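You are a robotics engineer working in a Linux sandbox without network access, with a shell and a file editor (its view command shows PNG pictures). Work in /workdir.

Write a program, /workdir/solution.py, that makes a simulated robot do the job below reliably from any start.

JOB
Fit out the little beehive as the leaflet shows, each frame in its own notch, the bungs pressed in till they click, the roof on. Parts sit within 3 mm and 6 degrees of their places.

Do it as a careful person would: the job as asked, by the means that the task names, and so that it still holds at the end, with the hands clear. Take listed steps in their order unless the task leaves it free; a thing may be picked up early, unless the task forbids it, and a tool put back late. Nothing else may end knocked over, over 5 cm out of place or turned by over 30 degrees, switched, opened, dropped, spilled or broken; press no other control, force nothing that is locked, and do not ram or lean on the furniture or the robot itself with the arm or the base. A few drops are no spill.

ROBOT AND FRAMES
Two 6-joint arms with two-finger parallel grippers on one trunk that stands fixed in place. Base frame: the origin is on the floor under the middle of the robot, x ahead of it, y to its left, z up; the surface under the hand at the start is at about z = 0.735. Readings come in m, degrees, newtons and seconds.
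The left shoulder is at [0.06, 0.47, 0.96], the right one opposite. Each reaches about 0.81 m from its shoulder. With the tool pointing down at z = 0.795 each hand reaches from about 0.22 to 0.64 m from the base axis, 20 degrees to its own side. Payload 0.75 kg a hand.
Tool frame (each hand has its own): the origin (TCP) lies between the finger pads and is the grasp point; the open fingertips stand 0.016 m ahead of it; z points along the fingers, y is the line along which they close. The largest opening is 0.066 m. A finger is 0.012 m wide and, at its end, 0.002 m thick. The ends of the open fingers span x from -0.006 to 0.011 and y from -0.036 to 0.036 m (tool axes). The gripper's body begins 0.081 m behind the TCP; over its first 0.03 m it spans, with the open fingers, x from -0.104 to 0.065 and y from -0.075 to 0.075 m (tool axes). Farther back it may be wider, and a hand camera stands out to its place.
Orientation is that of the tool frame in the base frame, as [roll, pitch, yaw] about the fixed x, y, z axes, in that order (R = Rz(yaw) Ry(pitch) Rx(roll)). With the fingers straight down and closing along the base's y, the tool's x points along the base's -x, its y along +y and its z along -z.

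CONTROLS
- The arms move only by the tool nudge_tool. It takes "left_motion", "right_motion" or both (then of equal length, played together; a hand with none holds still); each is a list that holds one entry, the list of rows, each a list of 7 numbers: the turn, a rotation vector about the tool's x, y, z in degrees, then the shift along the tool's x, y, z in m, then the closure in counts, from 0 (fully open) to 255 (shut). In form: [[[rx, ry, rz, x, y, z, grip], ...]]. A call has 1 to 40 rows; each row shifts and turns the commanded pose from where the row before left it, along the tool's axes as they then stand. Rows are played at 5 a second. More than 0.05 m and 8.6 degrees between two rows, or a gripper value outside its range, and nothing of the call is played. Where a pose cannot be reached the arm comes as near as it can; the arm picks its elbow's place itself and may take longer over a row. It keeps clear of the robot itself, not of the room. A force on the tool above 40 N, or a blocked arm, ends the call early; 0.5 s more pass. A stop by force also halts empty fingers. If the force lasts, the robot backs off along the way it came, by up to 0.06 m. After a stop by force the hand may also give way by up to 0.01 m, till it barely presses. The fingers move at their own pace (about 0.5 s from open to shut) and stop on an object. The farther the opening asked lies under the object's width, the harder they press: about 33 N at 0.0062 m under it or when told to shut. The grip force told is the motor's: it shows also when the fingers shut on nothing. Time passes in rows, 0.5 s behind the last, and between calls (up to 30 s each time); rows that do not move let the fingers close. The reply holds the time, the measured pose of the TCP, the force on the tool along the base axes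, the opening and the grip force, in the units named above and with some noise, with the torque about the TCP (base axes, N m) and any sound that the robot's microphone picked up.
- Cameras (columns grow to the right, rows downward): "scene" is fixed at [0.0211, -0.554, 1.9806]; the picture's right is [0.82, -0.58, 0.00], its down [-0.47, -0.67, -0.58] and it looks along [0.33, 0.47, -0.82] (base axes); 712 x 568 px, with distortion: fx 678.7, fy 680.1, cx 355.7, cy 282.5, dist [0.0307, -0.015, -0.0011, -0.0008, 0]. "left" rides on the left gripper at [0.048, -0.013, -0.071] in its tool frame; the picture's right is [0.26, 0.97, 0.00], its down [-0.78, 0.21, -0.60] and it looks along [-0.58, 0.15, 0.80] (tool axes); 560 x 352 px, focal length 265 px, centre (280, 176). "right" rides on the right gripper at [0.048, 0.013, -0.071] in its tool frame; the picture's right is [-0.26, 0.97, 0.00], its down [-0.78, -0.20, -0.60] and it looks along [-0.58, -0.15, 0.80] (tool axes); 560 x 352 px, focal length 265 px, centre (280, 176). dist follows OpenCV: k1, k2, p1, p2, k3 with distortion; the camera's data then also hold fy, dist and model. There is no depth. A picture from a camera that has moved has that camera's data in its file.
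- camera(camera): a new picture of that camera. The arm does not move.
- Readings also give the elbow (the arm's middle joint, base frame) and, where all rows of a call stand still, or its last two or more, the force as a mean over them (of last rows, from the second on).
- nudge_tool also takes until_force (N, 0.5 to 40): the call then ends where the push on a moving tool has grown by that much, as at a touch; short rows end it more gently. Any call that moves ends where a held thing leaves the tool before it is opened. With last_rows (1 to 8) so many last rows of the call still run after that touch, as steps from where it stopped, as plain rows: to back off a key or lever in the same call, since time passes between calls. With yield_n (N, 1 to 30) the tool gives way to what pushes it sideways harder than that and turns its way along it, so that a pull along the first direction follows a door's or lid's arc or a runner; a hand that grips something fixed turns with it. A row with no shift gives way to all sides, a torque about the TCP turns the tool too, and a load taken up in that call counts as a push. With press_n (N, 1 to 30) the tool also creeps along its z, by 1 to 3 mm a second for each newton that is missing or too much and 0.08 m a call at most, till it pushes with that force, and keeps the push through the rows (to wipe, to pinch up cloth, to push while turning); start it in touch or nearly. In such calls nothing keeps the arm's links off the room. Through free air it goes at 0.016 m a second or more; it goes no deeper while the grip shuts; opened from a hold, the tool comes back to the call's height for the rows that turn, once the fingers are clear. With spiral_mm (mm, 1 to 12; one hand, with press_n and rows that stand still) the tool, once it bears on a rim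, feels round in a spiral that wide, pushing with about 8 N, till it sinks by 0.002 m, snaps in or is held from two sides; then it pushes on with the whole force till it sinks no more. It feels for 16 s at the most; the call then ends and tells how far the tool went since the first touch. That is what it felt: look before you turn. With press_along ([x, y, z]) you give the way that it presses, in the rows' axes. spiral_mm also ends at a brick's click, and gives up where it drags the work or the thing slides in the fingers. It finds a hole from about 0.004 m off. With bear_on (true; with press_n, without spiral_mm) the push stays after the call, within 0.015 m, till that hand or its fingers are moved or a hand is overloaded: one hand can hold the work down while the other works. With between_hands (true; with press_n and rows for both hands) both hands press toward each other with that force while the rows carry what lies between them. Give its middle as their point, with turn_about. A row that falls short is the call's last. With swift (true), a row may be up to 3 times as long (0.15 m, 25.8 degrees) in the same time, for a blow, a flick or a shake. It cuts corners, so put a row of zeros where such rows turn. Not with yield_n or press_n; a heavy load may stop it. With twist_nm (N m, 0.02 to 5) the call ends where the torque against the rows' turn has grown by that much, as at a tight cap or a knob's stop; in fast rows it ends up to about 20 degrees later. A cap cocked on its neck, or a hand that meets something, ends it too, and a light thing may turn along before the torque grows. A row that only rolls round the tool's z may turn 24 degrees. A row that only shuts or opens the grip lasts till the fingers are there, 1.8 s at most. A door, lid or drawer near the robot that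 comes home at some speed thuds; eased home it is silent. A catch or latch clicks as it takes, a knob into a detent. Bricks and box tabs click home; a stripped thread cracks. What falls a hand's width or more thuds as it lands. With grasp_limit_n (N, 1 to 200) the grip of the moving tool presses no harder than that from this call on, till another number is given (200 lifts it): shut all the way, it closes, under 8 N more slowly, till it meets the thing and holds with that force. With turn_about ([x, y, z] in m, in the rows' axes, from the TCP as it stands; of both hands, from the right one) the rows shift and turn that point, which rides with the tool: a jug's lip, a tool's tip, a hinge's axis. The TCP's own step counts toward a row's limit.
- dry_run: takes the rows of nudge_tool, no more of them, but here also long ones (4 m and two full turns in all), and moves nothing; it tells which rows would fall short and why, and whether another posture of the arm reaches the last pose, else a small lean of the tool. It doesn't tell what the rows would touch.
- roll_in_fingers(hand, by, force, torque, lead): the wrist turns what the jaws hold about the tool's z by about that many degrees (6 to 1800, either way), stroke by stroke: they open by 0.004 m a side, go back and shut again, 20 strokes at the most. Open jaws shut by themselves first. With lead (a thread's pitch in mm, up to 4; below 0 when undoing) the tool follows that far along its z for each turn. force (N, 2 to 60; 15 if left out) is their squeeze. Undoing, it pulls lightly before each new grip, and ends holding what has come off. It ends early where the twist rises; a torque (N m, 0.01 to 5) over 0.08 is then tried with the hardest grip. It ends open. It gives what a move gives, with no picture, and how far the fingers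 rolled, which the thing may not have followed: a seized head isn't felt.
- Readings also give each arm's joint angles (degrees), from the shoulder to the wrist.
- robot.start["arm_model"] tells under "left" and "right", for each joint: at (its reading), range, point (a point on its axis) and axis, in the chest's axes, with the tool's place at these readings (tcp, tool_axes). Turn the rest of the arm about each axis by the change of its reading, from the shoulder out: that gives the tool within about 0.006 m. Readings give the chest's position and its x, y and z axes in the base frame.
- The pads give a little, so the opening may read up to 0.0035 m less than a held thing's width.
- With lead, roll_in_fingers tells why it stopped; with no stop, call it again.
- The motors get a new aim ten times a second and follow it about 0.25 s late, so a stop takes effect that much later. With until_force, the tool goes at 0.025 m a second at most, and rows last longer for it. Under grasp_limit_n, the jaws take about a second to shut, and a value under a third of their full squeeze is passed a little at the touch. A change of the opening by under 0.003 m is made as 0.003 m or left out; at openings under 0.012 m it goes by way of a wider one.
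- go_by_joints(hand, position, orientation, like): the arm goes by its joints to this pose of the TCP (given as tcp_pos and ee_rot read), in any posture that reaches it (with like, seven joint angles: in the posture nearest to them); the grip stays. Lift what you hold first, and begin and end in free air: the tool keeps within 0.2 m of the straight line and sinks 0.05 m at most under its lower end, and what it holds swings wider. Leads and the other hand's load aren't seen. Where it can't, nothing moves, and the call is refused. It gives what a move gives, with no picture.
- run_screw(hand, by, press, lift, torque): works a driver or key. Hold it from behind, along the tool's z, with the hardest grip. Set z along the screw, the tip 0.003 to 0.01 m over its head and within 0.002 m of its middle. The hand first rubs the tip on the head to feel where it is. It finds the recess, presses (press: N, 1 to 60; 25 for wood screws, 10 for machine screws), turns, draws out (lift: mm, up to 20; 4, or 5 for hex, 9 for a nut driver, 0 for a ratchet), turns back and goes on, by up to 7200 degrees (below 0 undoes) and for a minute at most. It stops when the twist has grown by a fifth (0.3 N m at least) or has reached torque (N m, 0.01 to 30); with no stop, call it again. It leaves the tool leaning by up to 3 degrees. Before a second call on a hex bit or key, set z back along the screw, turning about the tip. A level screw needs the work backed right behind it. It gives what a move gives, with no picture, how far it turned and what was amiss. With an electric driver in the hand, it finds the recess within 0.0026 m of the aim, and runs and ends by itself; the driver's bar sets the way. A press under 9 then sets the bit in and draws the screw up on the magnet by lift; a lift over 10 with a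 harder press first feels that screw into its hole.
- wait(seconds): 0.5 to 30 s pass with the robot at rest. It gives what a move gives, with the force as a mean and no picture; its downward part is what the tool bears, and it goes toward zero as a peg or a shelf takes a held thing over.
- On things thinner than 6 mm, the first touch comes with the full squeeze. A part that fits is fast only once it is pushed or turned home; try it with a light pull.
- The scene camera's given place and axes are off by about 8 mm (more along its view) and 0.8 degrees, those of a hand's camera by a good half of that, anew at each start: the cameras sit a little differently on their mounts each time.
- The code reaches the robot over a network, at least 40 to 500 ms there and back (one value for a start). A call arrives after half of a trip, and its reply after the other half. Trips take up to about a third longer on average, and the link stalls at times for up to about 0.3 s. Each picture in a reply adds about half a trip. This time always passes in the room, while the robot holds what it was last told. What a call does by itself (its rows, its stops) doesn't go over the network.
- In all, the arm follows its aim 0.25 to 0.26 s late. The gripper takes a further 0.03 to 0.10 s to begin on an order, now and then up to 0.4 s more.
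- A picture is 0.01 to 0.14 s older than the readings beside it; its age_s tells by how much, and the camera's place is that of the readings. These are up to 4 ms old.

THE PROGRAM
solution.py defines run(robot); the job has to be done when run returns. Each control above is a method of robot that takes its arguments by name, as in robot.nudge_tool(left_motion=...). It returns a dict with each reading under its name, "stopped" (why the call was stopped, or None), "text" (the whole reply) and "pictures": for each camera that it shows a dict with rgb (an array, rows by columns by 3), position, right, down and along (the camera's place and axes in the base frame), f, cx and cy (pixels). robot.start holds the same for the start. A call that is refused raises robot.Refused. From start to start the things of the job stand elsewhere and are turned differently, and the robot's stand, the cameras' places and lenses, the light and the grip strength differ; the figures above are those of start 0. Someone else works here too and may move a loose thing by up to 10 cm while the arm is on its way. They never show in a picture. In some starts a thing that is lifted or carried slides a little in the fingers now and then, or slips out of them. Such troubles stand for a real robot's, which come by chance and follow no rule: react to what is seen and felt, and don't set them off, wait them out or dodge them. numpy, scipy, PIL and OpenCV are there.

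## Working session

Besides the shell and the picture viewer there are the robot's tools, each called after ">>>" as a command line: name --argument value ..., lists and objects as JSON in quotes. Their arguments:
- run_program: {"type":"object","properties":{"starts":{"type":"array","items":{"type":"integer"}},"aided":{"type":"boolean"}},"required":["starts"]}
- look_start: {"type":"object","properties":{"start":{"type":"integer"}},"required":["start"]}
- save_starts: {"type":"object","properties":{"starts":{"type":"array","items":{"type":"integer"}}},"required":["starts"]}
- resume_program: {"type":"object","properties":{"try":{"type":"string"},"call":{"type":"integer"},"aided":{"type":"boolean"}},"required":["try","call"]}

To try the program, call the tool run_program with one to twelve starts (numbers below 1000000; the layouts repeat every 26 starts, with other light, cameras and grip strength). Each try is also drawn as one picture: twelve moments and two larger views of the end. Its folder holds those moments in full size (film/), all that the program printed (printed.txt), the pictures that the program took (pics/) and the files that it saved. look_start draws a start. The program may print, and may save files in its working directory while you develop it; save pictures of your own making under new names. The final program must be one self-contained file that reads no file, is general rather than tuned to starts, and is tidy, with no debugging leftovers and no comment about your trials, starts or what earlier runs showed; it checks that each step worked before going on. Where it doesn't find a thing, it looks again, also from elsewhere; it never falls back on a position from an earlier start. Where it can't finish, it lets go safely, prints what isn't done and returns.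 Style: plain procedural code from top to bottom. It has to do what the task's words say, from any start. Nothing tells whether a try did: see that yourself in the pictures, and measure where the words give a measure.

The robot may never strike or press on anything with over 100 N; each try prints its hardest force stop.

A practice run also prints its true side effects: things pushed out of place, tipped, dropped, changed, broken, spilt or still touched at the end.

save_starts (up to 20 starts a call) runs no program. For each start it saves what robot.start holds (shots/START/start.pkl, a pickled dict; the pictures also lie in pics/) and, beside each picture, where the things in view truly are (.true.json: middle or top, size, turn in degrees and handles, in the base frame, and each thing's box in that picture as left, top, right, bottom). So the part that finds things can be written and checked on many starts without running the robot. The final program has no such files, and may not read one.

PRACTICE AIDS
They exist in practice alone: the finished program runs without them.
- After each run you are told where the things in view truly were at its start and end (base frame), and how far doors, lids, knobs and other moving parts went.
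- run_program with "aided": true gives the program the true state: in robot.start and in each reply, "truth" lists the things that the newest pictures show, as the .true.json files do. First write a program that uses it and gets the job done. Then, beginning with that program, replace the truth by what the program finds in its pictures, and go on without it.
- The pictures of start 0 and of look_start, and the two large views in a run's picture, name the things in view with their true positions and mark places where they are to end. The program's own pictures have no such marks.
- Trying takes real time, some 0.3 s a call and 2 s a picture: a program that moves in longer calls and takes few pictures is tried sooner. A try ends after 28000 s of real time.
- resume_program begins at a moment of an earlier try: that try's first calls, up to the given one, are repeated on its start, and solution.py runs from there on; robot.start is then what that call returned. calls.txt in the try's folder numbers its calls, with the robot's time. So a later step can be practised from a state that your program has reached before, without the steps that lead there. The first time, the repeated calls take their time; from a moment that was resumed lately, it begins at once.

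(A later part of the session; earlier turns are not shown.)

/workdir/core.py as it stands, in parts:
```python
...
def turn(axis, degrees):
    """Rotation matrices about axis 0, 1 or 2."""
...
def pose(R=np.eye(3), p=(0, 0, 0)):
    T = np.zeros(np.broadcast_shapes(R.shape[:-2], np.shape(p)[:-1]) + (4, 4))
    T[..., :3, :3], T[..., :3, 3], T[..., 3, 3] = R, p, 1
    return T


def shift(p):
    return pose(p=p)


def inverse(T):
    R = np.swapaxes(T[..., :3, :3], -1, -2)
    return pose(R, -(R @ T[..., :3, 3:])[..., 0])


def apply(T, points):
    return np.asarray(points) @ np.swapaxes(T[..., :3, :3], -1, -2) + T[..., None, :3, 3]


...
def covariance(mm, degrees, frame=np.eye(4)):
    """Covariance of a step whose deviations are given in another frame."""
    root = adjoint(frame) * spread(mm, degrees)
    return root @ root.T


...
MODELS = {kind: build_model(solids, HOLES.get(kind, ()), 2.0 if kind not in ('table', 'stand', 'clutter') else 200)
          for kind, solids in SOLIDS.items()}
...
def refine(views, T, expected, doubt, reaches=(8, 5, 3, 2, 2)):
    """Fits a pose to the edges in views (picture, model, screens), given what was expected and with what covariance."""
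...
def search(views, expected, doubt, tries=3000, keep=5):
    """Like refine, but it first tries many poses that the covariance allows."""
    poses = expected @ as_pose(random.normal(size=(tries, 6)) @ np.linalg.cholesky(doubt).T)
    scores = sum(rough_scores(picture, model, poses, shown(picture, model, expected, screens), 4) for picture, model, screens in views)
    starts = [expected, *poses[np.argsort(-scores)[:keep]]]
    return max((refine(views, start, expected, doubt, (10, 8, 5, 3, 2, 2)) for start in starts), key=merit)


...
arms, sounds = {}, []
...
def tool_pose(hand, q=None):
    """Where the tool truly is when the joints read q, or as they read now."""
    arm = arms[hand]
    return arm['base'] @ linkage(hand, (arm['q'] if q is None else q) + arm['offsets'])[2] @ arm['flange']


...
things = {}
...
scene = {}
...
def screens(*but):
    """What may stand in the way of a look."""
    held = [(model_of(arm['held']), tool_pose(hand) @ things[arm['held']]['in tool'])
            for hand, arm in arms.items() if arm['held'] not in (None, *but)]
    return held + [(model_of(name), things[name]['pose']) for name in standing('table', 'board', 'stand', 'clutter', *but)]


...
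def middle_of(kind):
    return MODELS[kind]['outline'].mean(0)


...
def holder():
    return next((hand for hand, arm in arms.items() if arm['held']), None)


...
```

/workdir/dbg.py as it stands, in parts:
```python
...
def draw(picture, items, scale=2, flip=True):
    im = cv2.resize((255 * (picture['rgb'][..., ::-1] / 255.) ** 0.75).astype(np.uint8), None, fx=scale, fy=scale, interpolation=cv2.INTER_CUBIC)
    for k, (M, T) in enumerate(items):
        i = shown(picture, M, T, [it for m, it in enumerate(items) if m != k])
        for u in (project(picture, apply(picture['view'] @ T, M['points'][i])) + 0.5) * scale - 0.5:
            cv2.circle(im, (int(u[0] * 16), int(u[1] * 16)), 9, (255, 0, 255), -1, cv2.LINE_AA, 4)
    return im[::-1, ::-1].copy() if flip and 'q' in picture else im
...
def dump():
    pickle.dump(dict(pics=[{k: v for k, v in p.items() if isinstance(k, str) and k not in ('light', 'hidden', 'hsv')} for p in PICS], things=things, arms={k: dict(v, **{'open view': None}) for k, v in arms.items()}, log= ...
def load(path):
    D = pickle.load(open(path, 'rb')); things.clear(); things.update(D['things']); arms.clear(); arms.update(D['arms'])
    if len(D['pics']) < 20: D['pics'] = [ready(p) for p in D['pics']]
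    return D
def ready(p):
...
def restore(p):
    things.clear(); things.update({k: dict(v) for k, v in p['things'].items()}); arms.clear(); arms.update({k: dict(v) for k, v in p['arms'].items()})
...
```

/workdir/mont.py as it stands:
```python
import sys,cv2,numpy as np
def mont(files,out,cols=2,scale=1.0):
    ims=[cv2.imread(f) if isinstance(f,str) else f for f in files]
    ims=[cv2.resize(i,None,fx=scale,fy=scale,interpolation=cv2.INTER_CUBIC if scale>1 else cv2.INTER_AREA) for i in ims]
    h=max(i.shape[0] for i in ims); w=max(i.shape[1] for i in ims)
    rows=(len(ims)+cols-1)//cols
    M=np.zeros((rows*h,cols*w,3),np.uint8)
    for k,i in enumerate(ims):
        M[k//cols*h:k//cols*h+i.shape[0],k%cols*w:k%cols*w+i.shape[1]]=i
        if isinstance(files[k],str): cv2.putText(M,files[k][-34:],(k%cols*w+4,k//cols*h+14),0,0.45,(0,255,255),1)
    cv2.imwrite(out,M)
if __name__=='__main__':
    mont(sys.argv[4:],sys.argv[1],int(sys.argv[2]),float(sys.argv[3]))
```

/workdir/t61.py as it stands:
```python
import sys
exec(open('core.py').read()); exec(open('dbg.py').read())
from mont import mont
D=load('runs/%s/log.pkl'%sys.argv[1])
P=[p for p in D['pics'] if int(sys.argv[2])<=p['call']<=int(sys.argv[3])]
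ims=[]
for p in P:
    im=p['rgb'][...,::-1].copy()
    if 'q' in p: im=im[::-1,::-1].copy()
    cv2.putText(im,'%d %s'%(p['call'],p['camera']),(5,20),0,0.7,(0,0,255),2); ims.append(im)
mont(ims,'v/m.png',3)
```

```bash
cd /workdir && grep "PLAN roof" -A75 runs/040_start30/notes.txt | cut -c1-260 | head -80; cat t55.py
```

```text
[915 1624s] PLAN roof right 4.118 (1, 0) [ 628.7 -290.4  795.7  179.8  -55.1   89.6] True
[918 1636s] before roof score 0.79 n 327 strain 0.4 at [ 629.4 -272.   744.3   -0.1   -0.   179.4] [-0.4 -0.7 -0.2 -0.  -0.1 -0. ] opening 0.038
   lower 2.2 0.4 -11.3 r0.2 o0 f3 | 1.7 0.4 -5.8 r0.7 o0 f4 | 0.6 0.4 -2.5 r1.0 o0 f4 | -1.5 -0.0 -2.2 r1.1 o2 f4 | -0.7 0.1 0.2 r0.9 o1 f3 (5)
[924 1643s] closed 0.0156 0.016
[926 1644s] held roof 1 score 0.71 n 307 [ 0.1  0.1 -0.   0.8  0.  -0.2] width 15.6 
[927 1651s] watch 120 [ 343.8   32.9 1013.4 -170.6   60.3 -154. ]
[931 1668s] base score 0.58 n 247 strain 0.5 [ 0.8  0.8  0.3  0.1 -0.1 -0. ]
[931 1668s] base score 0.00 n 0 strain 0.0 [0. 0. 0. 0. 0. 0.]
[931 1668s] held roof 1 score 0.66 n 534 [-0.3  0.6 -0.2 -1.  -0.3 -0.9] width 15.6 
   lower 0.6 0.1 -16.7 r0.2 o0 f1 | 0.2 0.5 -13.1 r0.3 o0 f1 | -0.2 0.6 -7.6 r0.5 o0 f0 | -0.4 0.7 -5.5 r0.4 o0 f1 | -0.6 0.7 -4.0 r0.4 o0 f0 | -0.3 0.6 -1.0 r0.6 o0 f-2 | -0.3 0.4 0.7 r0.7 o0 f-1 (7)
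[940 1676s] base score 0.59 n 241 strain 0.5 [ 1.   0.6  0.4  0.1 -0.1 -0. ]
[940 1676s] base score 0.00 n 0 strain 0.0 [0. 0. 0. 0. 0. 0.]
[940 1676s] held roof 1 score 0.77 n 531 [ 0.4  0.  -0.2 -0.2  0.3 -0.6] width 15.6 
[940 1676s] gate 0.033 end 0.025 heights 24.4 25.0 [-0.4  0.1 24.7  0.1 -0.1  0.1]
   lower -0.4 0.1 -22.9 r0.1 o0 f-1 | -1.0 -0.3 -20.1 r0.3 o1 f-0 | 0.0 0.1 -6.0 r0.5 o4 f0 | -0.3 -0.5 -2.5 r0.5 o2 f-1 | -0.3 -0.7 -2.5 r0.5 o4 f0 | -0.4 -1.0 -2.0 r0.4 o5 f1 | -0.6 -1.4 -0.9 r0.8 o6 f5 | -0.4 -1.2 0.1 r0.9 o7 f5 (12)
[953 1685s] base score 0.60 n 235 strain 0.5 [ 0.9  0.6  0.4  0.1 -0.1 -0. ]
[953 1685s] base score 0.00 n 0 strain 0.0 [0. 0. 0. 0. 0. 0.]
[953 1685s] held roof 1 score 0.70 n 531 [-0.8  0.3  0.4 -0.9 -0.2 -0.2] width 15.6 
[953 1685s] gate 0.009 end 0.0018 heights -0.6 2.5 [-0.9 -1.   0.9  0.   1.1  0.2]
[953 1685s] centre [-0.94 -1.04 -0.  ]
[954 1687s] centre [-0.82 -0.88 -0.  ]
[955 1688s] centre [-2.61  1.89 -0.  ]
[956 1689s] centre [-3.42  2.93 -0.  ]
[957 1689s] centre [-3.32  2.55 -0.  ]
[958 1690s] centre [-3.23  2.54 -0.  ]
[959 1693s] lift short 18.8
[960 1694s] lift short 13.85
[961 1694s] STOP stopped in row 1 (right hand): the force on the tool passed its limit at 40 N (the readings are from after the stop); the commanded pose is now the measured one []
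[961 1694s] TROUBLE the right arm was stopped while lifting
[964 1699s] lift short 10.53
[965 1700s] lift short 10.31
[966 1701s] lift short 10.71
[970 1718s] watch 120 [ 343.3   17.9  987.1 -161.9   63.4 -141.5]
[974 1736s] base score 0.22 n 231 strain 1.2 [ 1.4 -0.2  1.  -0.1 -0.2  0.1]
[974 1736s] hive 2 score 0.48 n 217 [ 3.8  2.1  0.7  0.1 -0.1 -1. ]
[974 1736s] hive 50 score 0.52 n 210 [ 4.5  1.4 -0.1 -0.   0.  -1.5]
[974 1736s] base score 0.22 n 231 strain 1.2 [ 1.4 -0.2  1.  -0.1 -0.2  0.1]
[974 1736s] hive 2 score 0.48 n 219 [ 3.8  2.1  0.7  0.1 -0.1 -0.9]
[974 1736s] hive 50 score 0.52 n 210 [ 4.5  1.4 -0.1 -0.   0.  -1.5]
[974 1736s] base score 0.00 n 0 strain 0.0 [0. 0. 0. 0. 0. 0.]
[974 1736s] TROUBLE the hive is not seen where it was
[979 1756s] watch 120 [ 321.3  -21.6 1006.2 -130.2  -12.3  -75.2]
[983 1773s] base score 0.49 n 226 strain 4.6 [ 1.7  3.1  1.5  0.3 -0.2  0. ]
[983 1773s] base score 0.00 n 0 strain 0.0 [0. 0. 0. 0. 0. 0.]
[983 1773s] held roof 1 score 0.73 n 671 [-0.2 -1.  -0.1  0.2  0.2  0.8] width 15.6 
   lower -1.0 -0.4 -15.5 r0.3 o0 f1 | 0.3 0.5 -6.8 r0.8 o0 f1 | 0.5 0.6 -4.7 r0.8 o0 f0 | 0.8 0.5 -3.6 r0.9 o0 f-1 | 0.4 0.2 -3.8 r0.7 o3 f-1 | -0.1 -0.2 -2.8 r0.6 o4 f0 | -0.7 -0.6 -0.6 r0.4 o4 f-0 (7)
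[992 1780s] base score 0.50 n 225 strain 4.8 [ 1.8  3.1  1.5  0.3 -0.2  0. ]
[992 1780s] base score 0.00 n 0 strain 0.0 [0. 0. 0. 0. 0. 0.]
[992 1780s] held roof 1 score 0.70 n 637 [-0.2  0.1 -0.2 -0.  -0.   0.1] width 15.6 
[992 1780s] gate 0.033 end 0.025 heights 24.4 26.6 [-0.4 -0.2 25.5  0.4 -0.1  0.1]
   lower -0.4 -0.4 -23.7 r0.5 o0 f-0 | -0.2 -0.3 -18.6 r0.6 o0 f-1 | 0.5 -0.7 -6.7 r0.7 o3 f1 | 0.4 -0.7 -6.5 r0.7 o5 f1 | 0.2 -0.9 -6.2 r0.7 o6 f3 | 0.1 -0.9 -6.2 r0.7 o8 f3 | 0.2 -0.9 -5.9 r0.8 o9 f4 | 0.5 -1.1 -5.8 r0.8 o10 f6 (12)
[1005 1789s] base score 0.45 n 239 strain 3.4 [ 0.4  3.3  0.6  0.2 -0.1  0.2]
[1005 1789s] hive 2 score 0.62 n 225 [ 3.1  1.9  0.7  0.1 -0.1 -1.1]
[1005 1789s] HIVE MOVED [ 2.2  1.3  0.   0.   0.  -1.1]
[1005 1789s] base score 0.66 n 236 strain 0.6 [ 1.   0.6  0.6  0.1 -0.1 -0.1]
[1005 1789s] base score 0.00 n 0 strain 0.0 [0. 0. 0. 0. 0. 0.]
[1005 1789s] held roof 1 score 0.74 n 491 [ 1.4  0.   0.5 -0.   0.1 -0.6] width 15.6 
[1005 1789s] gate 0.009 end 0.0018 heights 7.6 9.3 [ 2.6 -0.8  8.4 -0.2  0.4  2.2]
   lower 0.9 1.6 -18.6 r0.4 o0 f-1 | 1.3 0.3 -12.4 r0.7 o0 f-2 | -0.5 -0.9 -9.6 r0.1 o3 f1 | -0.8 -1.2 -9.3 r0.2 o5 f3 | -2.1 1.5 -5.1 r1.2 o3 f4 | -0.3 0.7 -2.6 r0.4 o2 f-1 | 0.3 0.2 -0.8 r0.3 o2 f-1 | 0.8 0.2 1.3 r0.6 o2 f-1 (9)
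[1017 1800s] base score 0.65 n 236 strain 0.6 [ 0.9  0.6  0.6  0.1 -0.1 -0.1]
[1017 1800s] base score 0.00 n 0 strain 0.0 [0. 0. 0. 0. 0. 0.]
[1017 1800s] held roof 1 score 0.73 n 631 [0.5 0.1 0.3 1.5 1.2 0.9] width 15.6 
[1017 1800s] gate 0.033 end 0.025 heights 20.0 27.6 [ 2.4 -1.4 23.8 -0.8 -1.5  1. ]
   lower 1.7 -1.2 -22.0 r2.0 o0 f-1 | 1.2 -1.1 -16.9 r1.8 o0 f-1 | -0.5 -0.5 -6.3 r1.2 o0 f-1 | -0.4 -0.6 -6.2 r1.1 o1 f1 | -0.6 -0.4 -4.7 r1.1 o1 f1 | -0.9 1.2 -1.6 r1.1 o0 f-2 | -1.2 0.6 -1.2 r1.2 o2 f6 | -1.4 0.3 -1.1 r1.1 o4 f7 (10)
[1028 1808s] base score 0.66 n 230 strain 0.7 [ 1.   0.8  0.6  0.1 -0.1 -0. ]
[1028 1808s] base score 0.00 n 0 strain 0.0 [0. 0. 0. 0. 0. 0.]
[1028 1808s] held roof 1 score 0.75 n 480 [-0.3  0.  -0.1 -1.1  0.2 -0.9] width 15.6 
[1028 1808s] gate 0.009 end 0.0018 heights 1.9 4.0 [-1.8  0.2  2.9 -0.3  0.3  0.1]
[1028 1808s] centre [-1.78  0.24 -0.  ]
[1029 1810s] centre [-2.06  0.46 -0.  ]
[1030 1811s] centre [-1.58  0.64 -0.  ]
[1031 1812s] centre [-1.47  0.36 -0.  ]
[1032 1812s] centre [-1.38  0.35 -0.  ]
[1033 1813s] centre [-1.39  0.44 -0.  ]
[1033 1813s] seated roof drop 0.0018 attempt 1
[1040 1840s] hive 2 score 0.74 n 182 [ 1.4  0.8  0.2  0.  -0.  -0.3]
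--
[1042 1844s] PLAN roof left 3.079 (1, 0) [567.5  38.4 908.6 178.  -54.4 -89.9] True
[1045 1861s] before roof score 0.76 n 319 strain 0.6 at [566.2  26.4 857.   -0.6  -1.3 178.3] [ 0.   0.8 -0.3 -0.1 -0.1 -0.2] opening 0.038
   lower 0.7 1.2 -11.6 r0.3 o0 f2 | 0.3 0.7 -9.3 r0.1 o2 f3 | 0.6 0.7 -5.5 r0.1 o2 f3 | 1.4 0.3 -0.1 r0.5 o0 f2 (4)
import sys,pickle,numpy as np
np.set_printoptions(precision=1,suppress=True,linewidth=200)
D=pickle.load(open('runs/%s/log.pkl'%sys.argv[1],'rb'))
for l in D['log']:
    if int(sys.argv[2])<=l['call']<=int(sys.argv[3]):
        h='left' if 'left_motion' in l['k'] else 'right'; r=l['r']
        print(l['call'],h,len(l['k'][h+'_motion'][0]),np.array(r[h+'_tcp_pos'])*1000,np.array(r[h+'_ee_rot']),np.array(r[h+'_wrist_force']),r.get('heard'))
```

```bash
cd /workdir && python3 t55.py 040_start30 940 968; python3 t61.py 040_start30 930 1006; grep "PLAN roof left" -A30 runs/040_start30/notes.txt | cut -c1-220;  grep -B4 "PLAN roof left" runs/040_start30/notes.txt | cut -c1-220
```

```text
941 right 1 [555.9  -3.9 932.2] [-173.3  -56.3   82.6] [-8.1 -4.8 -0.4] None
942 right 1 [555.6  -4.  927.6] [-173.5  -56.1   82.7] [3.6 1.5 0.3] None
943 right 1 [555.4  -4.4 924.9] [-173.   -56.    82.2] [-5.7 -2.6 -0.8] None
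944 right 1 [555.3  -4.3 923.7] [-173.1  -56.    82.4] [2.2 0.6 0.1] None
945 right 1 [554.9  -4.3 920.2] [-173.1  -56.    82.5] [-3.  -1.6  0.4] None
946 right 1 [555.1  -4.1 918.1] [-172.9  -56.    82.2] [-4.8 -4.2  0. ] None
947 right 1 [555.5  -3.5 914.6] [-173.   -56.    82.5] [-13.8  -8.7  -1.1] None
948 right 1 [555.5  -3.4 914.6] [-172.9  -56.1   82.4] [2.8 1.1 0.2] None
949 right 1 [555.6  -3.1 914.1] [-172.9  -56.2   82.4] [2.5 1.1 0.7] None
950 right 1 [555.8  -2.9 912.8] [-173.6  -56.7   83.3] [6.  1.1 4.6] None
951 right 1 [555.5  -3.1 911.8] [-173.8  -56.7   83.5] [8.8 4.7 5.3] None
954 right 1 [555.1  -3.3 911.5] [-173.3  -56.8   83.2] [11.6  7.   4.5] None
955 right 1 [557.3  -6.2 915.2] [-172.2  -56.8   81.9] [ 2.5 -0.2  1.6] None
956 right 1 [557.9  -7.1 913.3] [-172.6  -56.7   82.2] [8.2 2.5 1.4] None
957 right 1 [557.8  -6.8 912.6] [-172.6  -56.8   82.1] [13.7  4.1  5.3] None
958 right 1 [557.7  -6.8 912.6] [-172.6  -56.8   82.1] [2.9 0.2 2.4] None
959 right 9 [557.1  -5.6 935.5] [-171.   -55.9   80.7] [ 16.1   9.1 -11.8] None
960 right 1 [554.9  -5.3 940.5] [-171.4  -55.8   82.1] [ 31.6  18.  -11.5] None
961 right 1 [553.1  -4.2 937. ] [-170.4  -55.9   81.2] [-12.4  -6.7  -4.9] None
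963 right 5 [553.2  -4.9 955.6] [-170.2  -55.6   81.1] [ 1.4  2.  -6.5] None
964 right 5 [553.2  -4.7 965.1] [-169.   -54.9   80.3] [-16.7  -9.1  -4.2] None
965 right 1 [552.9  -4.9 965.3] [-168.9  -54.9   80.3] [-5.3 -2.5 -4.4] None
966 right 1 [552.9  -4.7 964.9] [-169.1  -55.    80.5] [10.5  6.8 -3.3] None
967 right 1 [553.1  -5.  964. ] [-169.1  -54.9   80.2] [14.2  8.1 -4.8] None
968 left 40 [ 452.4  574.  1068.8] [158.4 -37.4  90.3] [ 8.7 -0.4  2.1] None
[1042 1844s] PLAN roof left 3.079 (1, 0) [567.5  38.4 908.6 178.  -54.4 -89.9] True
[1045 1861s] before roof score 0.76 n 319 strain 0.6 at [566.2  26.4 857.   -0.6  -1.3 178.3] [ 0.   0.8 -0.3 -0.1 -0.1 -0.2] opening 0.038
   lower 0.7 1.2 -11.6 r0.3 o0 f2 | 0.3 0.7 -9.3 r0.1 o2 f3 | 0.6 0.7 -5.5 r0.1 o2 f3 | 1.4 0.3 -0.1 r0.5 o0 f2 (4)
[1050 1867s] closed 0.0156 0.016
[1052 1868s] held roof 1 score 0.73 n 273 [-0.3 -0.1  0.1  0.3  0.3  0.4] width 15.6 
[1052 1868s] way grade 2 24
[1053 1871s] watch 120 [ 324.5   63.9 1004.3 -153.2  -59.2  -56.6]
[1057 1888s] base score 0.75 n 238 strain 0.5 [ 0.7 -0.8  0.1 -0.1 -0.   0. ]
[1057 1888s] base score 0.00 n 0 strain 0.0 [0. 0. 0. 0. 0. 0.]
[1057 1888s] held roof 1 score 0.77 n 478 [ 0.7 -0.8 -0.6  0.8 -0.   0.8] width 15.6 
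[1058 1890s] hover again [-1.73  0.16 -9.6 ]
   lower 0.6 -0.7 -19.7 r0.2 o0 f2 | 0.4 -0.8 -13.2 r0.6 o0 f-1 | -0.8 -0.7 -11.9 r0.5 o2 f0 | -1.5 -1.0 -9.2 r0.4 o2 f1 | -0.7 -0.7 -5.2 r0.5 o0 f1 | -0.2 0.3 -4.3 r0.5 o1 f-1 | 0.0 0.2 -2.5 r0.5 o1 f1 | 0.3 0.1 -0.4 r0
[1068 1898s] base score 0.74 n 214 strain 0.6 [ 0.8 -0.8  0.  -0.  -0.  -0.1]
[1068 1898s] base score 0.00 n 0 strain 0.0 [0. 0. 0. 0. 0. 0.]
[1068 1898s] held roof 1 score 0.82 n 493 [-0.  -0.5  0.1  0.2 -0.1  0.5] width 15.6 
[1068 1898s] gate 0.033 end 0.025 heights 22.3 25.6 [-0.2 -0.5 24.  -0.6  0.1  0. ]
   lower -0.2 -0.3 -22.2 r0.6 o0 f-2 | 0.0 0.1 -18.3 r0.7 o0 f-1 | -0.7 -1.0 -2.2 r0.5 o3 f-2 | -0.7 -1.0 -2.2 r0.5 o5 f0 | -0.7 -1.0 -1.9 r0.5 o7 f2 | -0.8 -0.8 -1.8 r0.5 o9 f4 | -1.0 0.0 -1.2 r0.5 o11 f4 | -1.0 1.0 0.0
[1083 1909s] base score 0.72 n 212 strain 0.8 [ 0.9 -1.   0.1 -0.1 -0.1 -0.1]
[1083 1909s] base score 0.00 n 0 strain 0.0 [0. 0. 0. 0. 0. 0.]
[1083 1909s] held roof 1 score 0.83 n 529 [-0.4 -0.   0.2  0.8 -0.3  0.7] width 15.7 
[1083 1909s] gate 0.009 end 0.0018 heights -0.3 3.8 [-2.1  0.4  1.7  0.   1.5 -0.2]
[1083 1909s] centre [-2.08  0.42 -0.  ]
[1084 1910s] centre [-2.07  1.09 -0.  ]
[1085 1911s] centre [-0.48  0.62 -0.  ]
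[1085 1911s] seated roof drop 0.0018 attempt 0
[1090 1932s] hive 2 score 0.80 n 200 [ 0.2 -0.8 -0.1 -0.  -0.  -0.1]
[1090 1932s] confirm roof score 0.64 n 689 strain 1.0 at [568.3  29.6 853.6  -0.4  -0.2 178.6]
[1090 1932s] MISS roof [ 0.37  2.17 -0.21] 0.4651
[1090 1932s] MISS roof [ 0.37  2.17 -0.21] 0.4651
[1090 1932s] CHECKPOINT
[1040 1840s] MISS roof [-1.02 -0.14  3.22] 1.3
[1042 1844s] hive 2 score 0.72 n 186 [ 0.9 -0.3  0.  -0.  -0.  -0.1]
[1042 1844s] confirm roof score 0.74 n 789 strain 0.1 at [566.2  27.2 857.3  -0.6  -1.2 178.5]
[1042 1844s] MISS roof [-1.24 -0.32  3.45] 1.293
[1042 1844s] PLAN roof left 3.079 (1, 0) [567.5  38.4 908.6 178.  -54.4 -89.9] True
```

View /workdir/v/m.png

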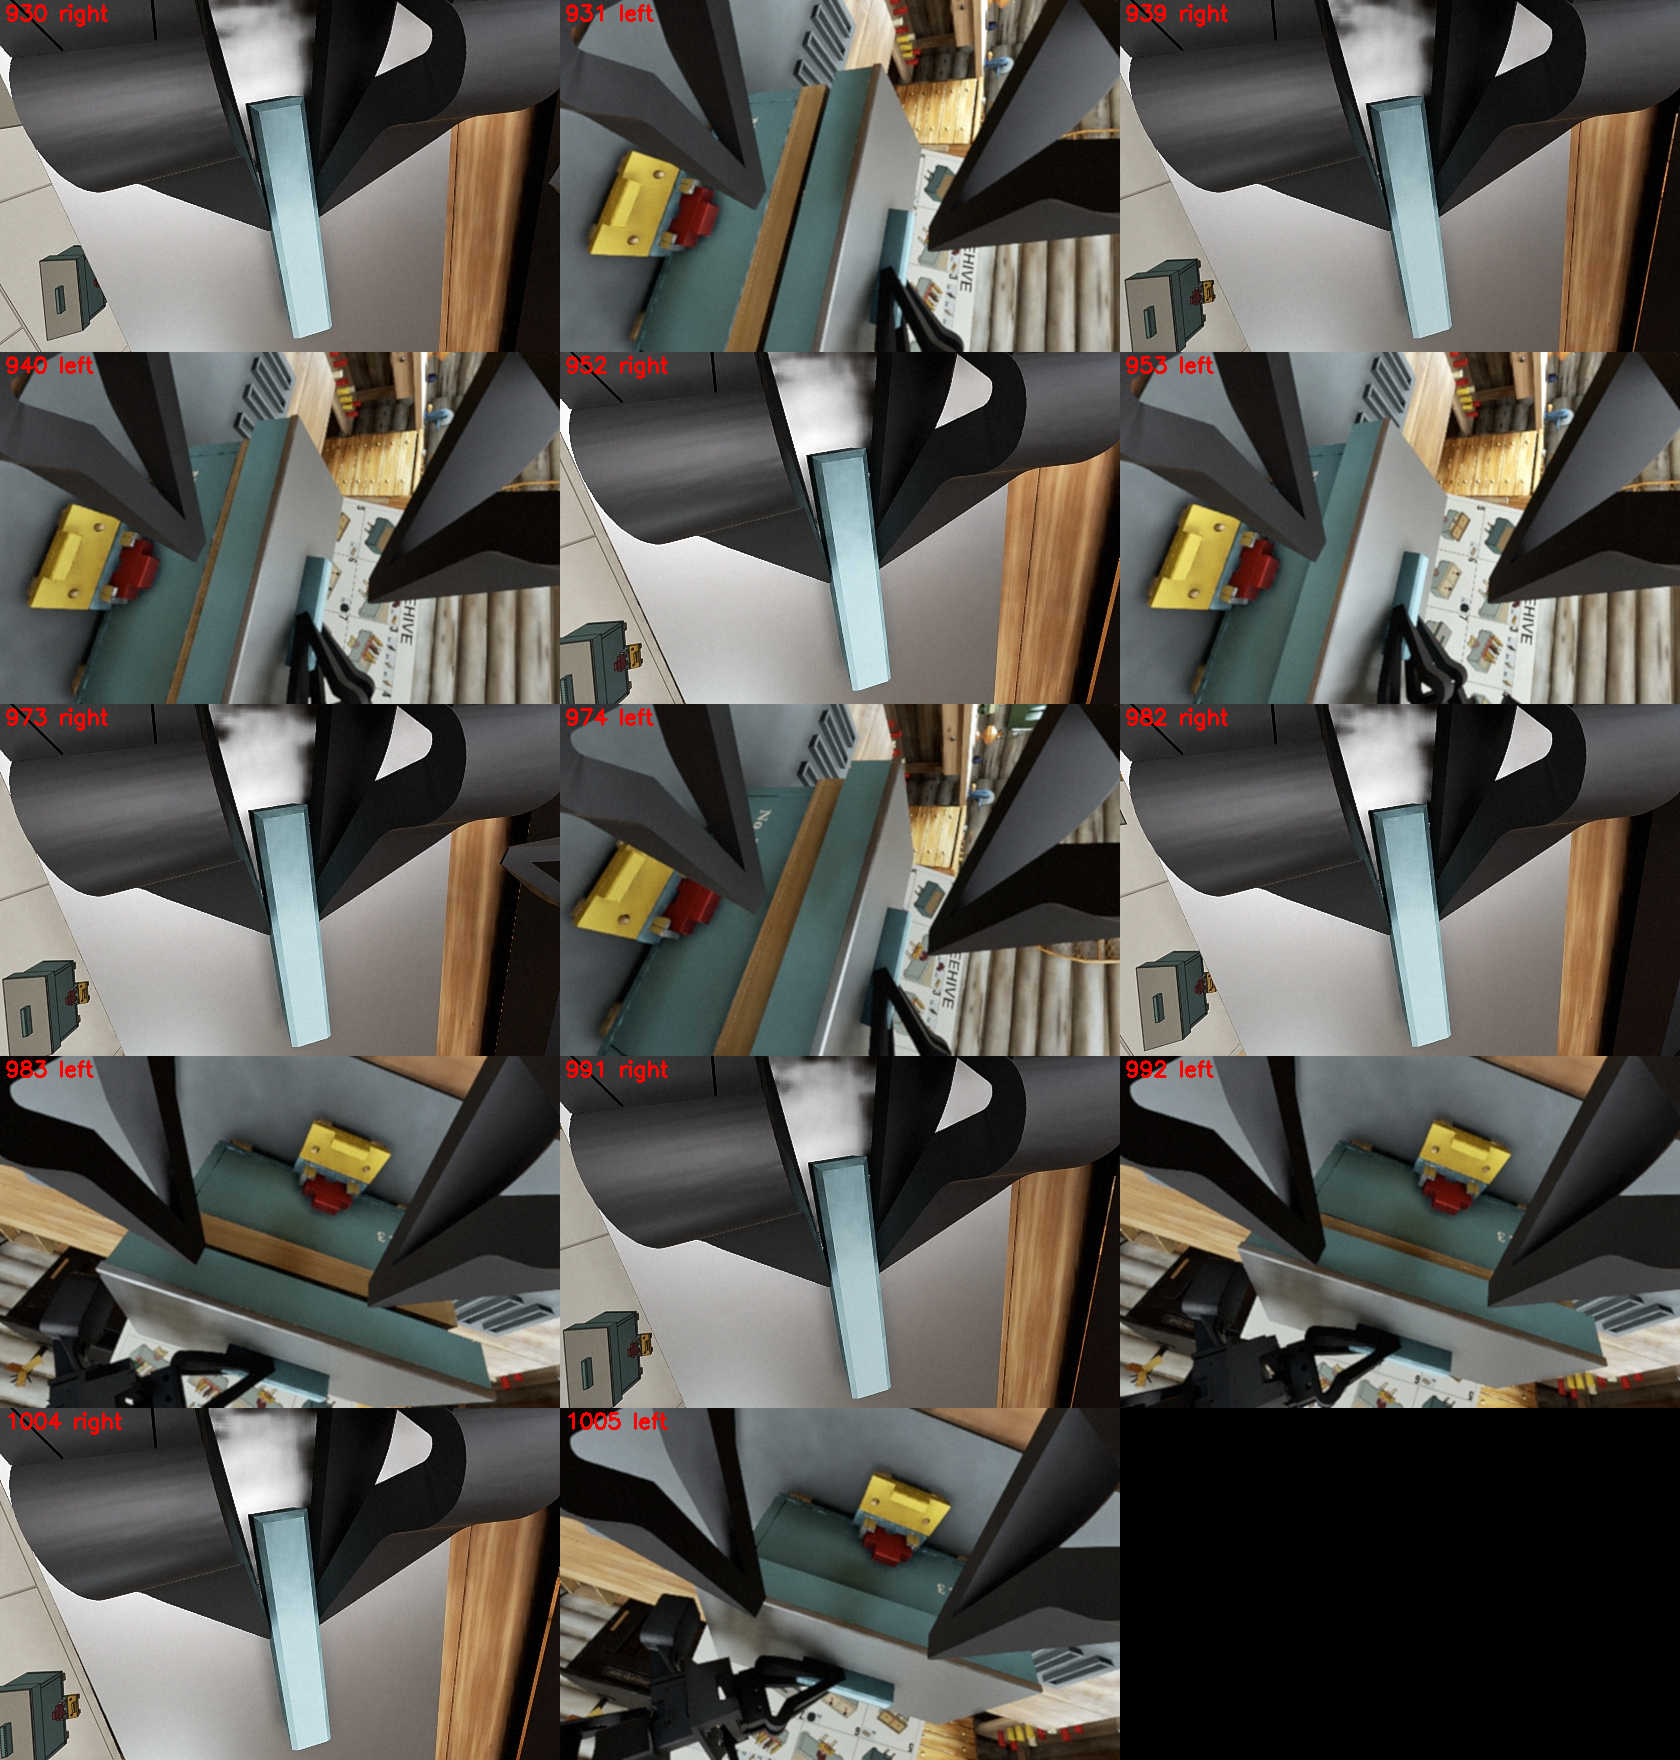

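```bash
cd /workdir && cat > t63.py <<'E'
import sys,pickle,numpy as np
np.set_printoptions(precision=2,suppress=True,linewidth=200)
D=pickle.load(open('runs/%s/log.pkl'%sys.argv[1],'rb'))
print({h:a['offsets'] for h,a in D['arms'].items()})
for l in D['log']:
    if int(sys.argv[2])<=l['call']<=int(sys.argv[3]):
        h='left' if 'left_motion' in l['k'] else 'right'; r=l['r']
        print(l['call'],h,len(l['k'][h+'_motion'][0]),'cmd',l['before'][h][1],'q',np.delete(r[h+'_joint angles'],2),np.array(r[h+'_wrist_force']))
E
python3 t63.py 040_start30 950 968; grep -h "PLAN roof" runs/040*/notes.txt runs/037*/notes.txt | cut -c1-120
```

```text
{'left': array([ 1.07, -0.36, -0.11, -3.36,  0.24, -2.53]), 'right': array([-0.18, -0.09,  0.77, -1.12,  0.3 , -2.3 ])}
950 right 1 cmd [ 31.16  57.16  41.84  56.75  59.91 104.23] q [ 31.   57.7  41.5  57.   59.9 103.2] [6.  1.1 4.6]
951 right 1 cmd [ 31.11  57.19  42.15  56.84  59.86 104.01] q [ 31.   57.7  41.7  57.1  59.8 102.8] [8.8 4.7 5.3]
954 right 1 cmd [ 31.03  57.21  42.38  56.84  59.96 104.01] q [ 31.   57.7  41.8  57.3  59.9 102.8] [11.6  7.   4.5]
955 right 1 cmd [ 30.95  57.21  42.38  56.88  60.27 103.99] q [ 30.6  57.6  41.3  57.3  60.5 103.8] [ 2.5 -0.2  1.6]
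956 right 1 cmd [ 30.89  57.21  42.38  56.92  60.53 103.97] q [ 30.5  57.7  41.5  57.2  60.3 103.4] [8.2 2.5 1.4]
957 right 1 cmd [ 31.04  57.21  42.38  56.93  60.63 104.06] q [ 30.5  57.7  41.7  57.4  60.2 103.2] [13.7  4.1  5.3]
958 right 1 cmd [ 31.28  57.21  42.38  56.95  60.71 104.21] q [ 30.5  57.7  41.7  57.4  60.2 103.2] [2.9 0.2 2.4]
959 right 9 cmd [ 31.49  57.21  42.38  56.97  60.83 104.33] q [ 30.7  57.3  37.6  54.7  63.2 108.7] [ 16.1   9.1 -11.8]
960 right 1 cmd [ 31.46  51.91  36.43  54.57  63.85 109.12] q [ 30.8  57.3  36.7  54.3  64.3 108.9] [ 31.6  18.  -11.5]
961 right 1 cmd [ 31.27  50.39  36.21  54.62  64.47 109.32] q [ 30.9  57.3  37.3  54.9  64.1 108.7] [-12.4  -6.7  -4.9]
963 right 5 cmd [ 30.86  55.2   36.96  54.83  63.99 108.72] q [ 30.8  57.1  34.1  53.3  66.4 112. ] [ 1.4  2.  -6.5]
964 right 5 cmd [ 30.85  52.92  33.56  53.34  66.27 111.91] q [ 30.8  58.3  29.7  51.9  69.  115.5] [-16.7  -9.1  -4.2]
965 right 1 cmd [ 30.84  56.76  29.2   51.9   68.9  115.44] q [ 30.8  58.3  29.5  51.8  69.2 115.6] [-5.3 -2.5 -4.4]
966 right 1 cmd [ 30.81  55.61  29.7   52.08  68.7  115.21] q [ 30.8  58.4  29.4  51.9  69.2 115.3] [10.5  6.8 -3.3]
967 right 1 cmd [ 30.79  54.42  30.37  52.3   68.3  114.88] q [ 30.8  57.9  30.5  52.   68.6 115.1] [14.2  8.1 -4.8]
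968 left 40 cmd [  62.12   19.78  107.84 -102.07   38.17 -134.38] q [  1.7  -6.8 106.1 -40.6  62.4 -81.9] [ 8.7 -0.4  2.1]
[915 1624s] PLAN roof right 4.118 (1, 0) [ 628.7 -290.4  795.7  179.8  -55.1   89.6] True
[1042 1844s] PLAN roof left 3.079 (1, 0) [567.5  38.4 908.6 178.  -54.4 -89.9] True
[863 1850s] PLAN roof right 4.156 (1, 0) [ 629.2 -383.2  795.7 -179.6  -55.    88.9] True
[913 1872s] PLAN roof right 6.556 (1, 0) [ 689.1 -385.4  798.2  180.   -40.     9.9] True
[934 1991s] PLAN roof right 4.415 (1, 0) [ 631.6 -292.3  795.9 -179.6  -54.9   89.9] True
[912 1686s] PLAN roof right 4.037 (1, 0) [ 630.5 -294.5  795.7 -179.7  -54.9   89.6] True
[877 1804s] PLAN roof right 4.125 (1, 0) [ 607.9 -350.   794.5  179.8  -60.    86.3] True
[859 1769s] PLAN roof right 7.75 (1, 0) [ 617.2 -281.8  796.4 -179.7  -65.    89.2] True
[899 1975s] PLAN roof right 3.702 (1, 0) [ 598.1 -413.4  795.7 -179.4  -55.1   87.2] True
[891 1514s] PLAN roof right 4.554 (1, 0) [ 620.  -316.7  795.6 -180.   -54.9   89.3] True
[837 1691s] PLAN roof right 6.112 (1, 0) [ 633.4 -364.1  795.6 -175.9  -57.1   -7.1] True
[948 1796s] PLAN roof right 9.779 (1, 0) [ 635.3 -290.7  794.7  179.8  -60.2    2.7] True
[901 1634s] PLAN roof right 4.92 (1, 0) [ 639.7 -300.3  794.4  179.9  -60.    90.8] True
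[916 1663s] PLAN roof right 4.73 (1, 0) [ 637.9 -297.6  794.8  179.8  -59.8   91. ] True
[901 1902s] PLAN roof right 2.74 (1, 0) [ 594.5 -383.3  798.4 -179.9  -40.    89.2] True
[808 1595s] PLAN roof right 6.76 (1, 0) [ 648.6 -251.1  794.6  179.8  -59.9   90.5] True
[916 1831s] PLAN roof right 3.031 (1, 0) [ 623.8 -365.7  798.2 -179.4  -44.8   89.4] True
[1057 1896s] PLAN roof right 11.88 (1, 0) [ 628.7 -276.   797.  -178.8  -65.1   89.5] True
[1107 1994s] PLAN roof left 2.59 (1, 0) [559.5  81.7 907.2 179.  -44.8 -87.6] True
[1138 1948s] PLAN roof right 2.854 (1, 0) [ 641.9 -407.9  800.5 -178.8  -39.5   88.1] True
[1018 2193s] PLAN roof right 8.211 (0.6, 10) [ 657.2 -395.9  799.7 -177.   -21.6   90.6] False
[1046 2266s] PLAN roof left 3.66 (1, 0) [ 277.5   71.8  786.6 -179.8  -55.1  -88.8] True
[1064 1901s] PLAN roof right 4.223 (1, 0) [ 633.8 -269.1  797.6 -177.7  -55.3   87.8] True
[1113 1998s] PLAN roof left 3.039 (1, 0) [576.2  68.6 906.2 179.4 -55.  -93.3] True
```

```bash
cd /workdir && cat > t64.py <<'E'
# bias of own estimates (confirm = MISS lines, aim = gate lines) against truth, in the hive's frame
import sys,glob,re
exec(open('core.py').read()); exec(open('dbg.py').read())
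PL={'block':('entrance block',(-72.55,0,787.8)),'landing':('landing board',(-105,0,765.6)),'frame 1':('honey frame',(0,97,814.2)),'frame 5':('honey frame',(0,-39,814.2)),'frame 2':('foundation frame',(0,63,814.2)),'frame 4':('foundation frame',(0,-5,814.2)),'frame 3':('brood frame',(0,29,814.2)),'queen excluder':('queen excluder',(0,-66,811.2)),'feeder':('frame feeder',(0,-95,812.9)),'crown board':('crown board',(0,0,871.8)),'roof':('hive roof',(0,0,883))}
PL['entrance block']=PL['block']; PL['landing board']=PL['landing']
out={}
def true_miss(p,name):
    h=[t for t in p['truth'] or [] if t['name']=='mating hive box']
    if not h: return None
    a=np.radians(h[0]['yaw']+90); R=turn(2,-np.degrees(a))
    es=[R@(np.array(t['centre'])-[*h[0]['centre'][:2],0])*1000-[29.1,0,0]-PL[name][1] for t in p['truth'] if t['name']==PL[name][0]]
    return min(es,key=np.linalg.norm) if es else None
for d in sorted(sum((glob.glob('runs/%s*'%a) for a in sys.argv[1:]),[])):
    if not os.path.exists(d+'/log.pkl') or 'start42' in d: continue
    D=pickle.load(open(d+'/log.pkl','rb')); P={p['call']:p for p in D['pics']}; seen=set()
    for l in open(d+'/notes.txt'):
        m=re.search(r'\[(\d+) .*MISS (.*) \[(.*)\]',l)
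        if m and m.group(2) in PL and int(m.group(1)) in P and int(m.group(1)) not in seen:
            seen.add(int(m.group(1))); t=true_miss(P[int(m.group(1))],m.group(2))
            if t is not None: out.setdefault((m.group(2),'confirm'),[]).append(np.r_[np.array(m.group(3).split(),float),t])
        m=re.search(r'\[(\d+) .*gate (\S*) .*\[(.*)\]',l)
        if m and int(m.group(1)) in P:
            p=P[int(m.group(1))]; restore(p); hand=holder(); name=arms[hand]['held']
            if name not in PL: continue
            t=true_miss(p,name)
            if t is None or np.hypot(*t[:2])>8: continue
            R=(inverse(things['hive']['pose'])@tool_pose(hand)@things[name]['in tool'])[:3,:3]
            v=np.array(m.group(3).split(),float); T=pose(Rotation.from_euler('xyz',v[3:],degrees=True).as_matrix(),v[:3]/1000)
            mid=middle_of(things[name]['kind']); e=(apply(T,[mid])[0]-mid)*1000*[np.sign(R[0,0]),np.sign(R[0,0]),1]
            out.setdefault((name,'aim '+(m.group(2)[:5] if name=='roof' else '')),[]).append(np.r_[e,t])
for k in sorted(out):
    v=np.array(out[k]); d=v[:,:3]-v[:,3:]
    print('%-28s'%' '.join(k),'%3d'%len(v),'own-true',d.mean(0),'sd',d.std(0),'| true',v[:,3:].mean(0),'sd',v[:,3:].std(0))
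E
python3 t64.py 034 037 040; python3 - <<'E'
import json,glob
f=sorted(glob.glob('/workdir/shots/*/pics/*scene.true.json'))[0]
d=json.load(open(f)); 
for t in (d if isinstance(d,list) else d.get('things',[])): print({k:v for k,v in t.items() if k in('name','size')})
E
```

```text
crown board aim               23 own-true [ 0.34 -0.19 -0.21] sd [0.51 0.62 0.52] | true [ 0.38 -0.35  0.2 ] sd [0.65 0.82 0.  ]
crown board confirm           23 own-true [-0.25  0.04  0.34] sd [0.61 0.64 0.34] | true [ 0.38 -0.3   0.2 ] sd [0.65 0.81 0.  ]
entrance block aim            31 own-true [ 0.12  0.2  -0.21] sd [0.73 0.44 0.6 ] | true [ 0.29 -0.2   4.2 ] sd [0.37 0.74 6.75]
entrance block confirm        23 own-true [ 0.15  0.18 -0.32] sd [0.4  0.44 0.6 ] | true [ 0.1  -0.27  0.2 ] sd [0.48 0.51 0.  ]
feeder aim                    87 own-true [ 0.13 -0.23 -0.28] sd [0.7  0.78 0.37] | true [ 0.27  0.45 50.65] sd [ 0.91  0.97 33.91]
feeder confirm                30 own-true [-0.99 -0.15  2.46] sd [0.87 0.44 1.08] | true [0.51 0.33 0.1 ] sd [0.82 0.43 0.  ]
frame 1 aim                   74 own-true [ 0.01  0.35 -0.34] sd [0.52 0.73 0.33] | true [ 0.16 -0.48 46.44] sd [ 0.82  0.97 33.52]
frame 1 confirm               25 own-true [-0.24  0.83  0.99] sd [0.74 1.65 0.83] | true [ 0.22 -0.59 -0.2 ] sd [0.71 0.5  0.  ]
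frame 2 aim                   49 own-true [-0.03  0.77 -0.03] sd [0.42 0.67 0.29] | true [ 0.41 -0.97 30.96] sd [ 0.83  1.   30.8 ]
frame 2 confirm               25 own-true [-0.3   0.04  1.15] sd [0.56 0.9  0.69] | true [ 0.51 -0.53 -0.2 ] sd [0.48 0.56 0.  ]
frame 3 aim                   74 own-true [-0.    1.06 -0.16] sd [0.48 0.94 0.37] | true [ 0.35 -1.37 44.94] sd [ 0.9   1.3  33.32]
frame 3 confirm               23 own-true [-0.09 -0.03 -0.12] sd [0.49 0.73 0.78] | true [ 0.4  -0.23 -0.2 ] sd [0.63 0.57 0.  ]
frame 4 aim                   73 own-true [0.   0.35 0.03] sd [0.4  0.9  0.29] | true [ 0.31 -0.27 44.46] sd [ 0.8   1.24 33.75]
frame 4 confirm               23 own-true [-0.18  0.18  1.04] sd [0.51 0.5  0.66] | true [ 0.45 -0.19 -0.2 ] sd [0.67 0.46 0.  ]
frame 5 aim                   70 own-true [-0.1   0.2  -0.15] sd [0.38 0.68 0.35] | true [ 0.15 -0.32 47.57] sd [ 0.88  1.18 32.29]
frame 5 confirm               23 own-true [-0.36 -0.06  0.43] sd [0.46 0.41 0.68] | true [ 0.42 -0.15 -0.2 ] sd [0.76 0.38 0.  ]
landing board aim             54 own-true [-0.07  0.26 -0.02] sd [0.39 0.46 0.33] | true [ 0.36 -0.13  6.75] sd [0.53 0.83 5.26]
landing board confirm         23 own-true [0.02 0.32 0.23] sd [0.38 0.46 0.63] | true [ 0.02 -0.27  0.4 ] sd [0.43 0.7  0.  ]
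queen excluder aim            69 own-true [ 0.2   0.64 -0.76] sd [0.49 0.74 1.13] | true [ 0.11 -0.69 51.18] sd [ 0.98  1.15 36.11]
queen excluder confirm        23 own-true [ 0.06 -0.29  0.36] sd [0.64 0.62 0.37] | true [ 0.13 -0.16 -0.11] sd [0.86 0.56 0.28]
roof aim 0.009                27 own-true [ 1.08 -0.19  0.02] sd [0.96 0.76 0.76] | true [-0.5   0.32  2.22] sd [1.31 0.86 1.66]
roof aim 0.033                40 own-true [1.17 0.06 0.39] sd [1.11 0.84 0.79] | true [-0.45  0.08 16.1 ] sd [ 1.28  1.12 10.51]
roof confirm                  43 own-true [ 0.98  0.75 -0.34] sd [0.87 1.16 0.66] | true [-0.08  0.5   1.14] sd [1.25 0.97 0.63]
{'name': 'mating hive box', 'size': [0.254, 0.19, 0.117]}
{'name': 'honey frame', 'size': [0.018, 0.118, 0.082]}
{'name': 'foundation frame', 'size': [0.018, 0.118, 0.082]}
{'name': 'brood frame', 'size': [0.018, 0.118, 0.082]}
{'name': 'foundation frame', 'size': [0.018, 0.118, 0.082]}
{'name': 'honey frame', 'size': [0.018, 0.118, 0.082]}
{'name': 'queen excluder', 'size': [0.01, 0.118, 0.087]}
{'name': 'frame feeder', 'size': [0.034, 0.118, 0.084]}
{'name': 'landing board', 'size': [0.08, 0.039, 0.02]}
{'name': 'entrance block', 'size': [0.05, 0.012, 0.044]}
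{'name': 'crown board', 'size': [0.254, 0.132, 0.03]}
{'name': 'hive roof', 'size': [0.274, 0.152, 0.059]}
{'name': 'feed hole bung', 'size': [0.028, 0.028, 0.022]}
{'name': 'feed hole bung', 'size': [0.028, 0.028, 0.022]}
{'name': 'hive parts board', 'size': [0.88, 0.33, 0.021]}
```

```bash
cd /workdir && cat > t65.py <<'E'
# gather side pictures of the held roof with the true offset from the hive
import sys,glob,re
exec(open('core.py').read()); exec(open('dbg.py').read())
def note(*a): pass
S=[]
for d in sorted(sum((glob.glob('runs/%s*'%a) for a in sys.argv[1:]),[])):
    if not os.path.exists(d+'/log.pkl') or 'start42' in d: continue
    D=pickle.load(open(d+'/log.pkl','rb')); P=D['pics']
    for k,p in enumerate(P):
        restore(p); hand=holder()
        if 'q' not in p or 'roof' not in things or things['crown board']['pose'] is None or not things['crown board'].get('on hive'): continue
        side=hand and arms[hand]['held']=='roof' and p['camera']!=hand
        seated=not hand and things['roof'].get('on hive') and things['roof']['pose'] is not None
        if not(side or seated): continue
        h=[t for t in p['truth'] or [] if t['name']=='mating hive box']; r=[t for t in p['truth'] or [] if t['name']=='hive roof']
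        if not h or not r: continue
        e=turn(2,-h[0]['yaw']-90)@(np.array(r[0]['centre'])-[*h[0]['centre'][:2],0])*1000-[29.1,0,0]
        if np.hypot(*e[:2])>8: continue
        T=tool_pose(hand)@things['roof']['in tool'] if hand else things['roof']['pose']
        S.append(dict(p={a:b for a,b in p.items() if a!='truth'},T=T,true=e,run=d,side=bool(side)))
pickle.dump(S,open('v/roofs.pkl','wb')); print(len(S))
E
python3 t65.py 034 037 040; cat > t66.py <<'E'
import sys
src=open('core.py').read()
for a in sys.argv[1:]:
    x,y=a.split('=>'); assert x in src,x; src=src.replace(x,y)
exec(src); exec(open('dbg.py').read())
def note(*a): pass
S=pickle.load(open('v/roofs.pkl','rb')); out={True:[],False:[]}; ims=[]
for n,s in enumerate(S):
    restore(s['p']); p=ready(s['p']); H=things['hive']['pose']
    doubt=covariance(0.8,0.25,inverse(p['view']@H))+covariance([0.7,0.7,0],[0,0,0.3])
    h=refine([(p,MODELS['hive'],screens('hive'))],H,H,doubt,(6,4,3,2,2))
    f=refine([(p,MODELS['roof'],screens('roof'))],s['T'],s['T'],covariance(2,1.5,shift([0,0,0.05])),(8,5,3,2,2))
    if h['score']<0.5 or f['score']<0.5 or h['count']<100: continue
    e=apply(inverse(h['pose'])@f['pose'],[middle_of('roof')])[0]*1000+[0,0,744]-s['true']
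    out[s['side']].append(np.r_[e,f['score'],h['score']])
    if n%25==3: ims.append(draw(p,[(MODELS['roof'],f['pose']),(MODELS['hive'],h['pose'])],scale=1.7))
for k,v in out.items(): print(k,len(v),np.mean(v,0),np.std(v,0))
from mont import mont
mont(ims[:4],'v/m.png',2)
E
python3 t66.py
```

```text
154
True 95 [ 1.   -0.11  0.19  0.73  0.69] [1.21 1.02 0.8  0.09 0.06]
False 42 [ 0.97  0.58 -0.55  0.68  0.68] [0.82 0.99 0.58 0.07 0.06]
```

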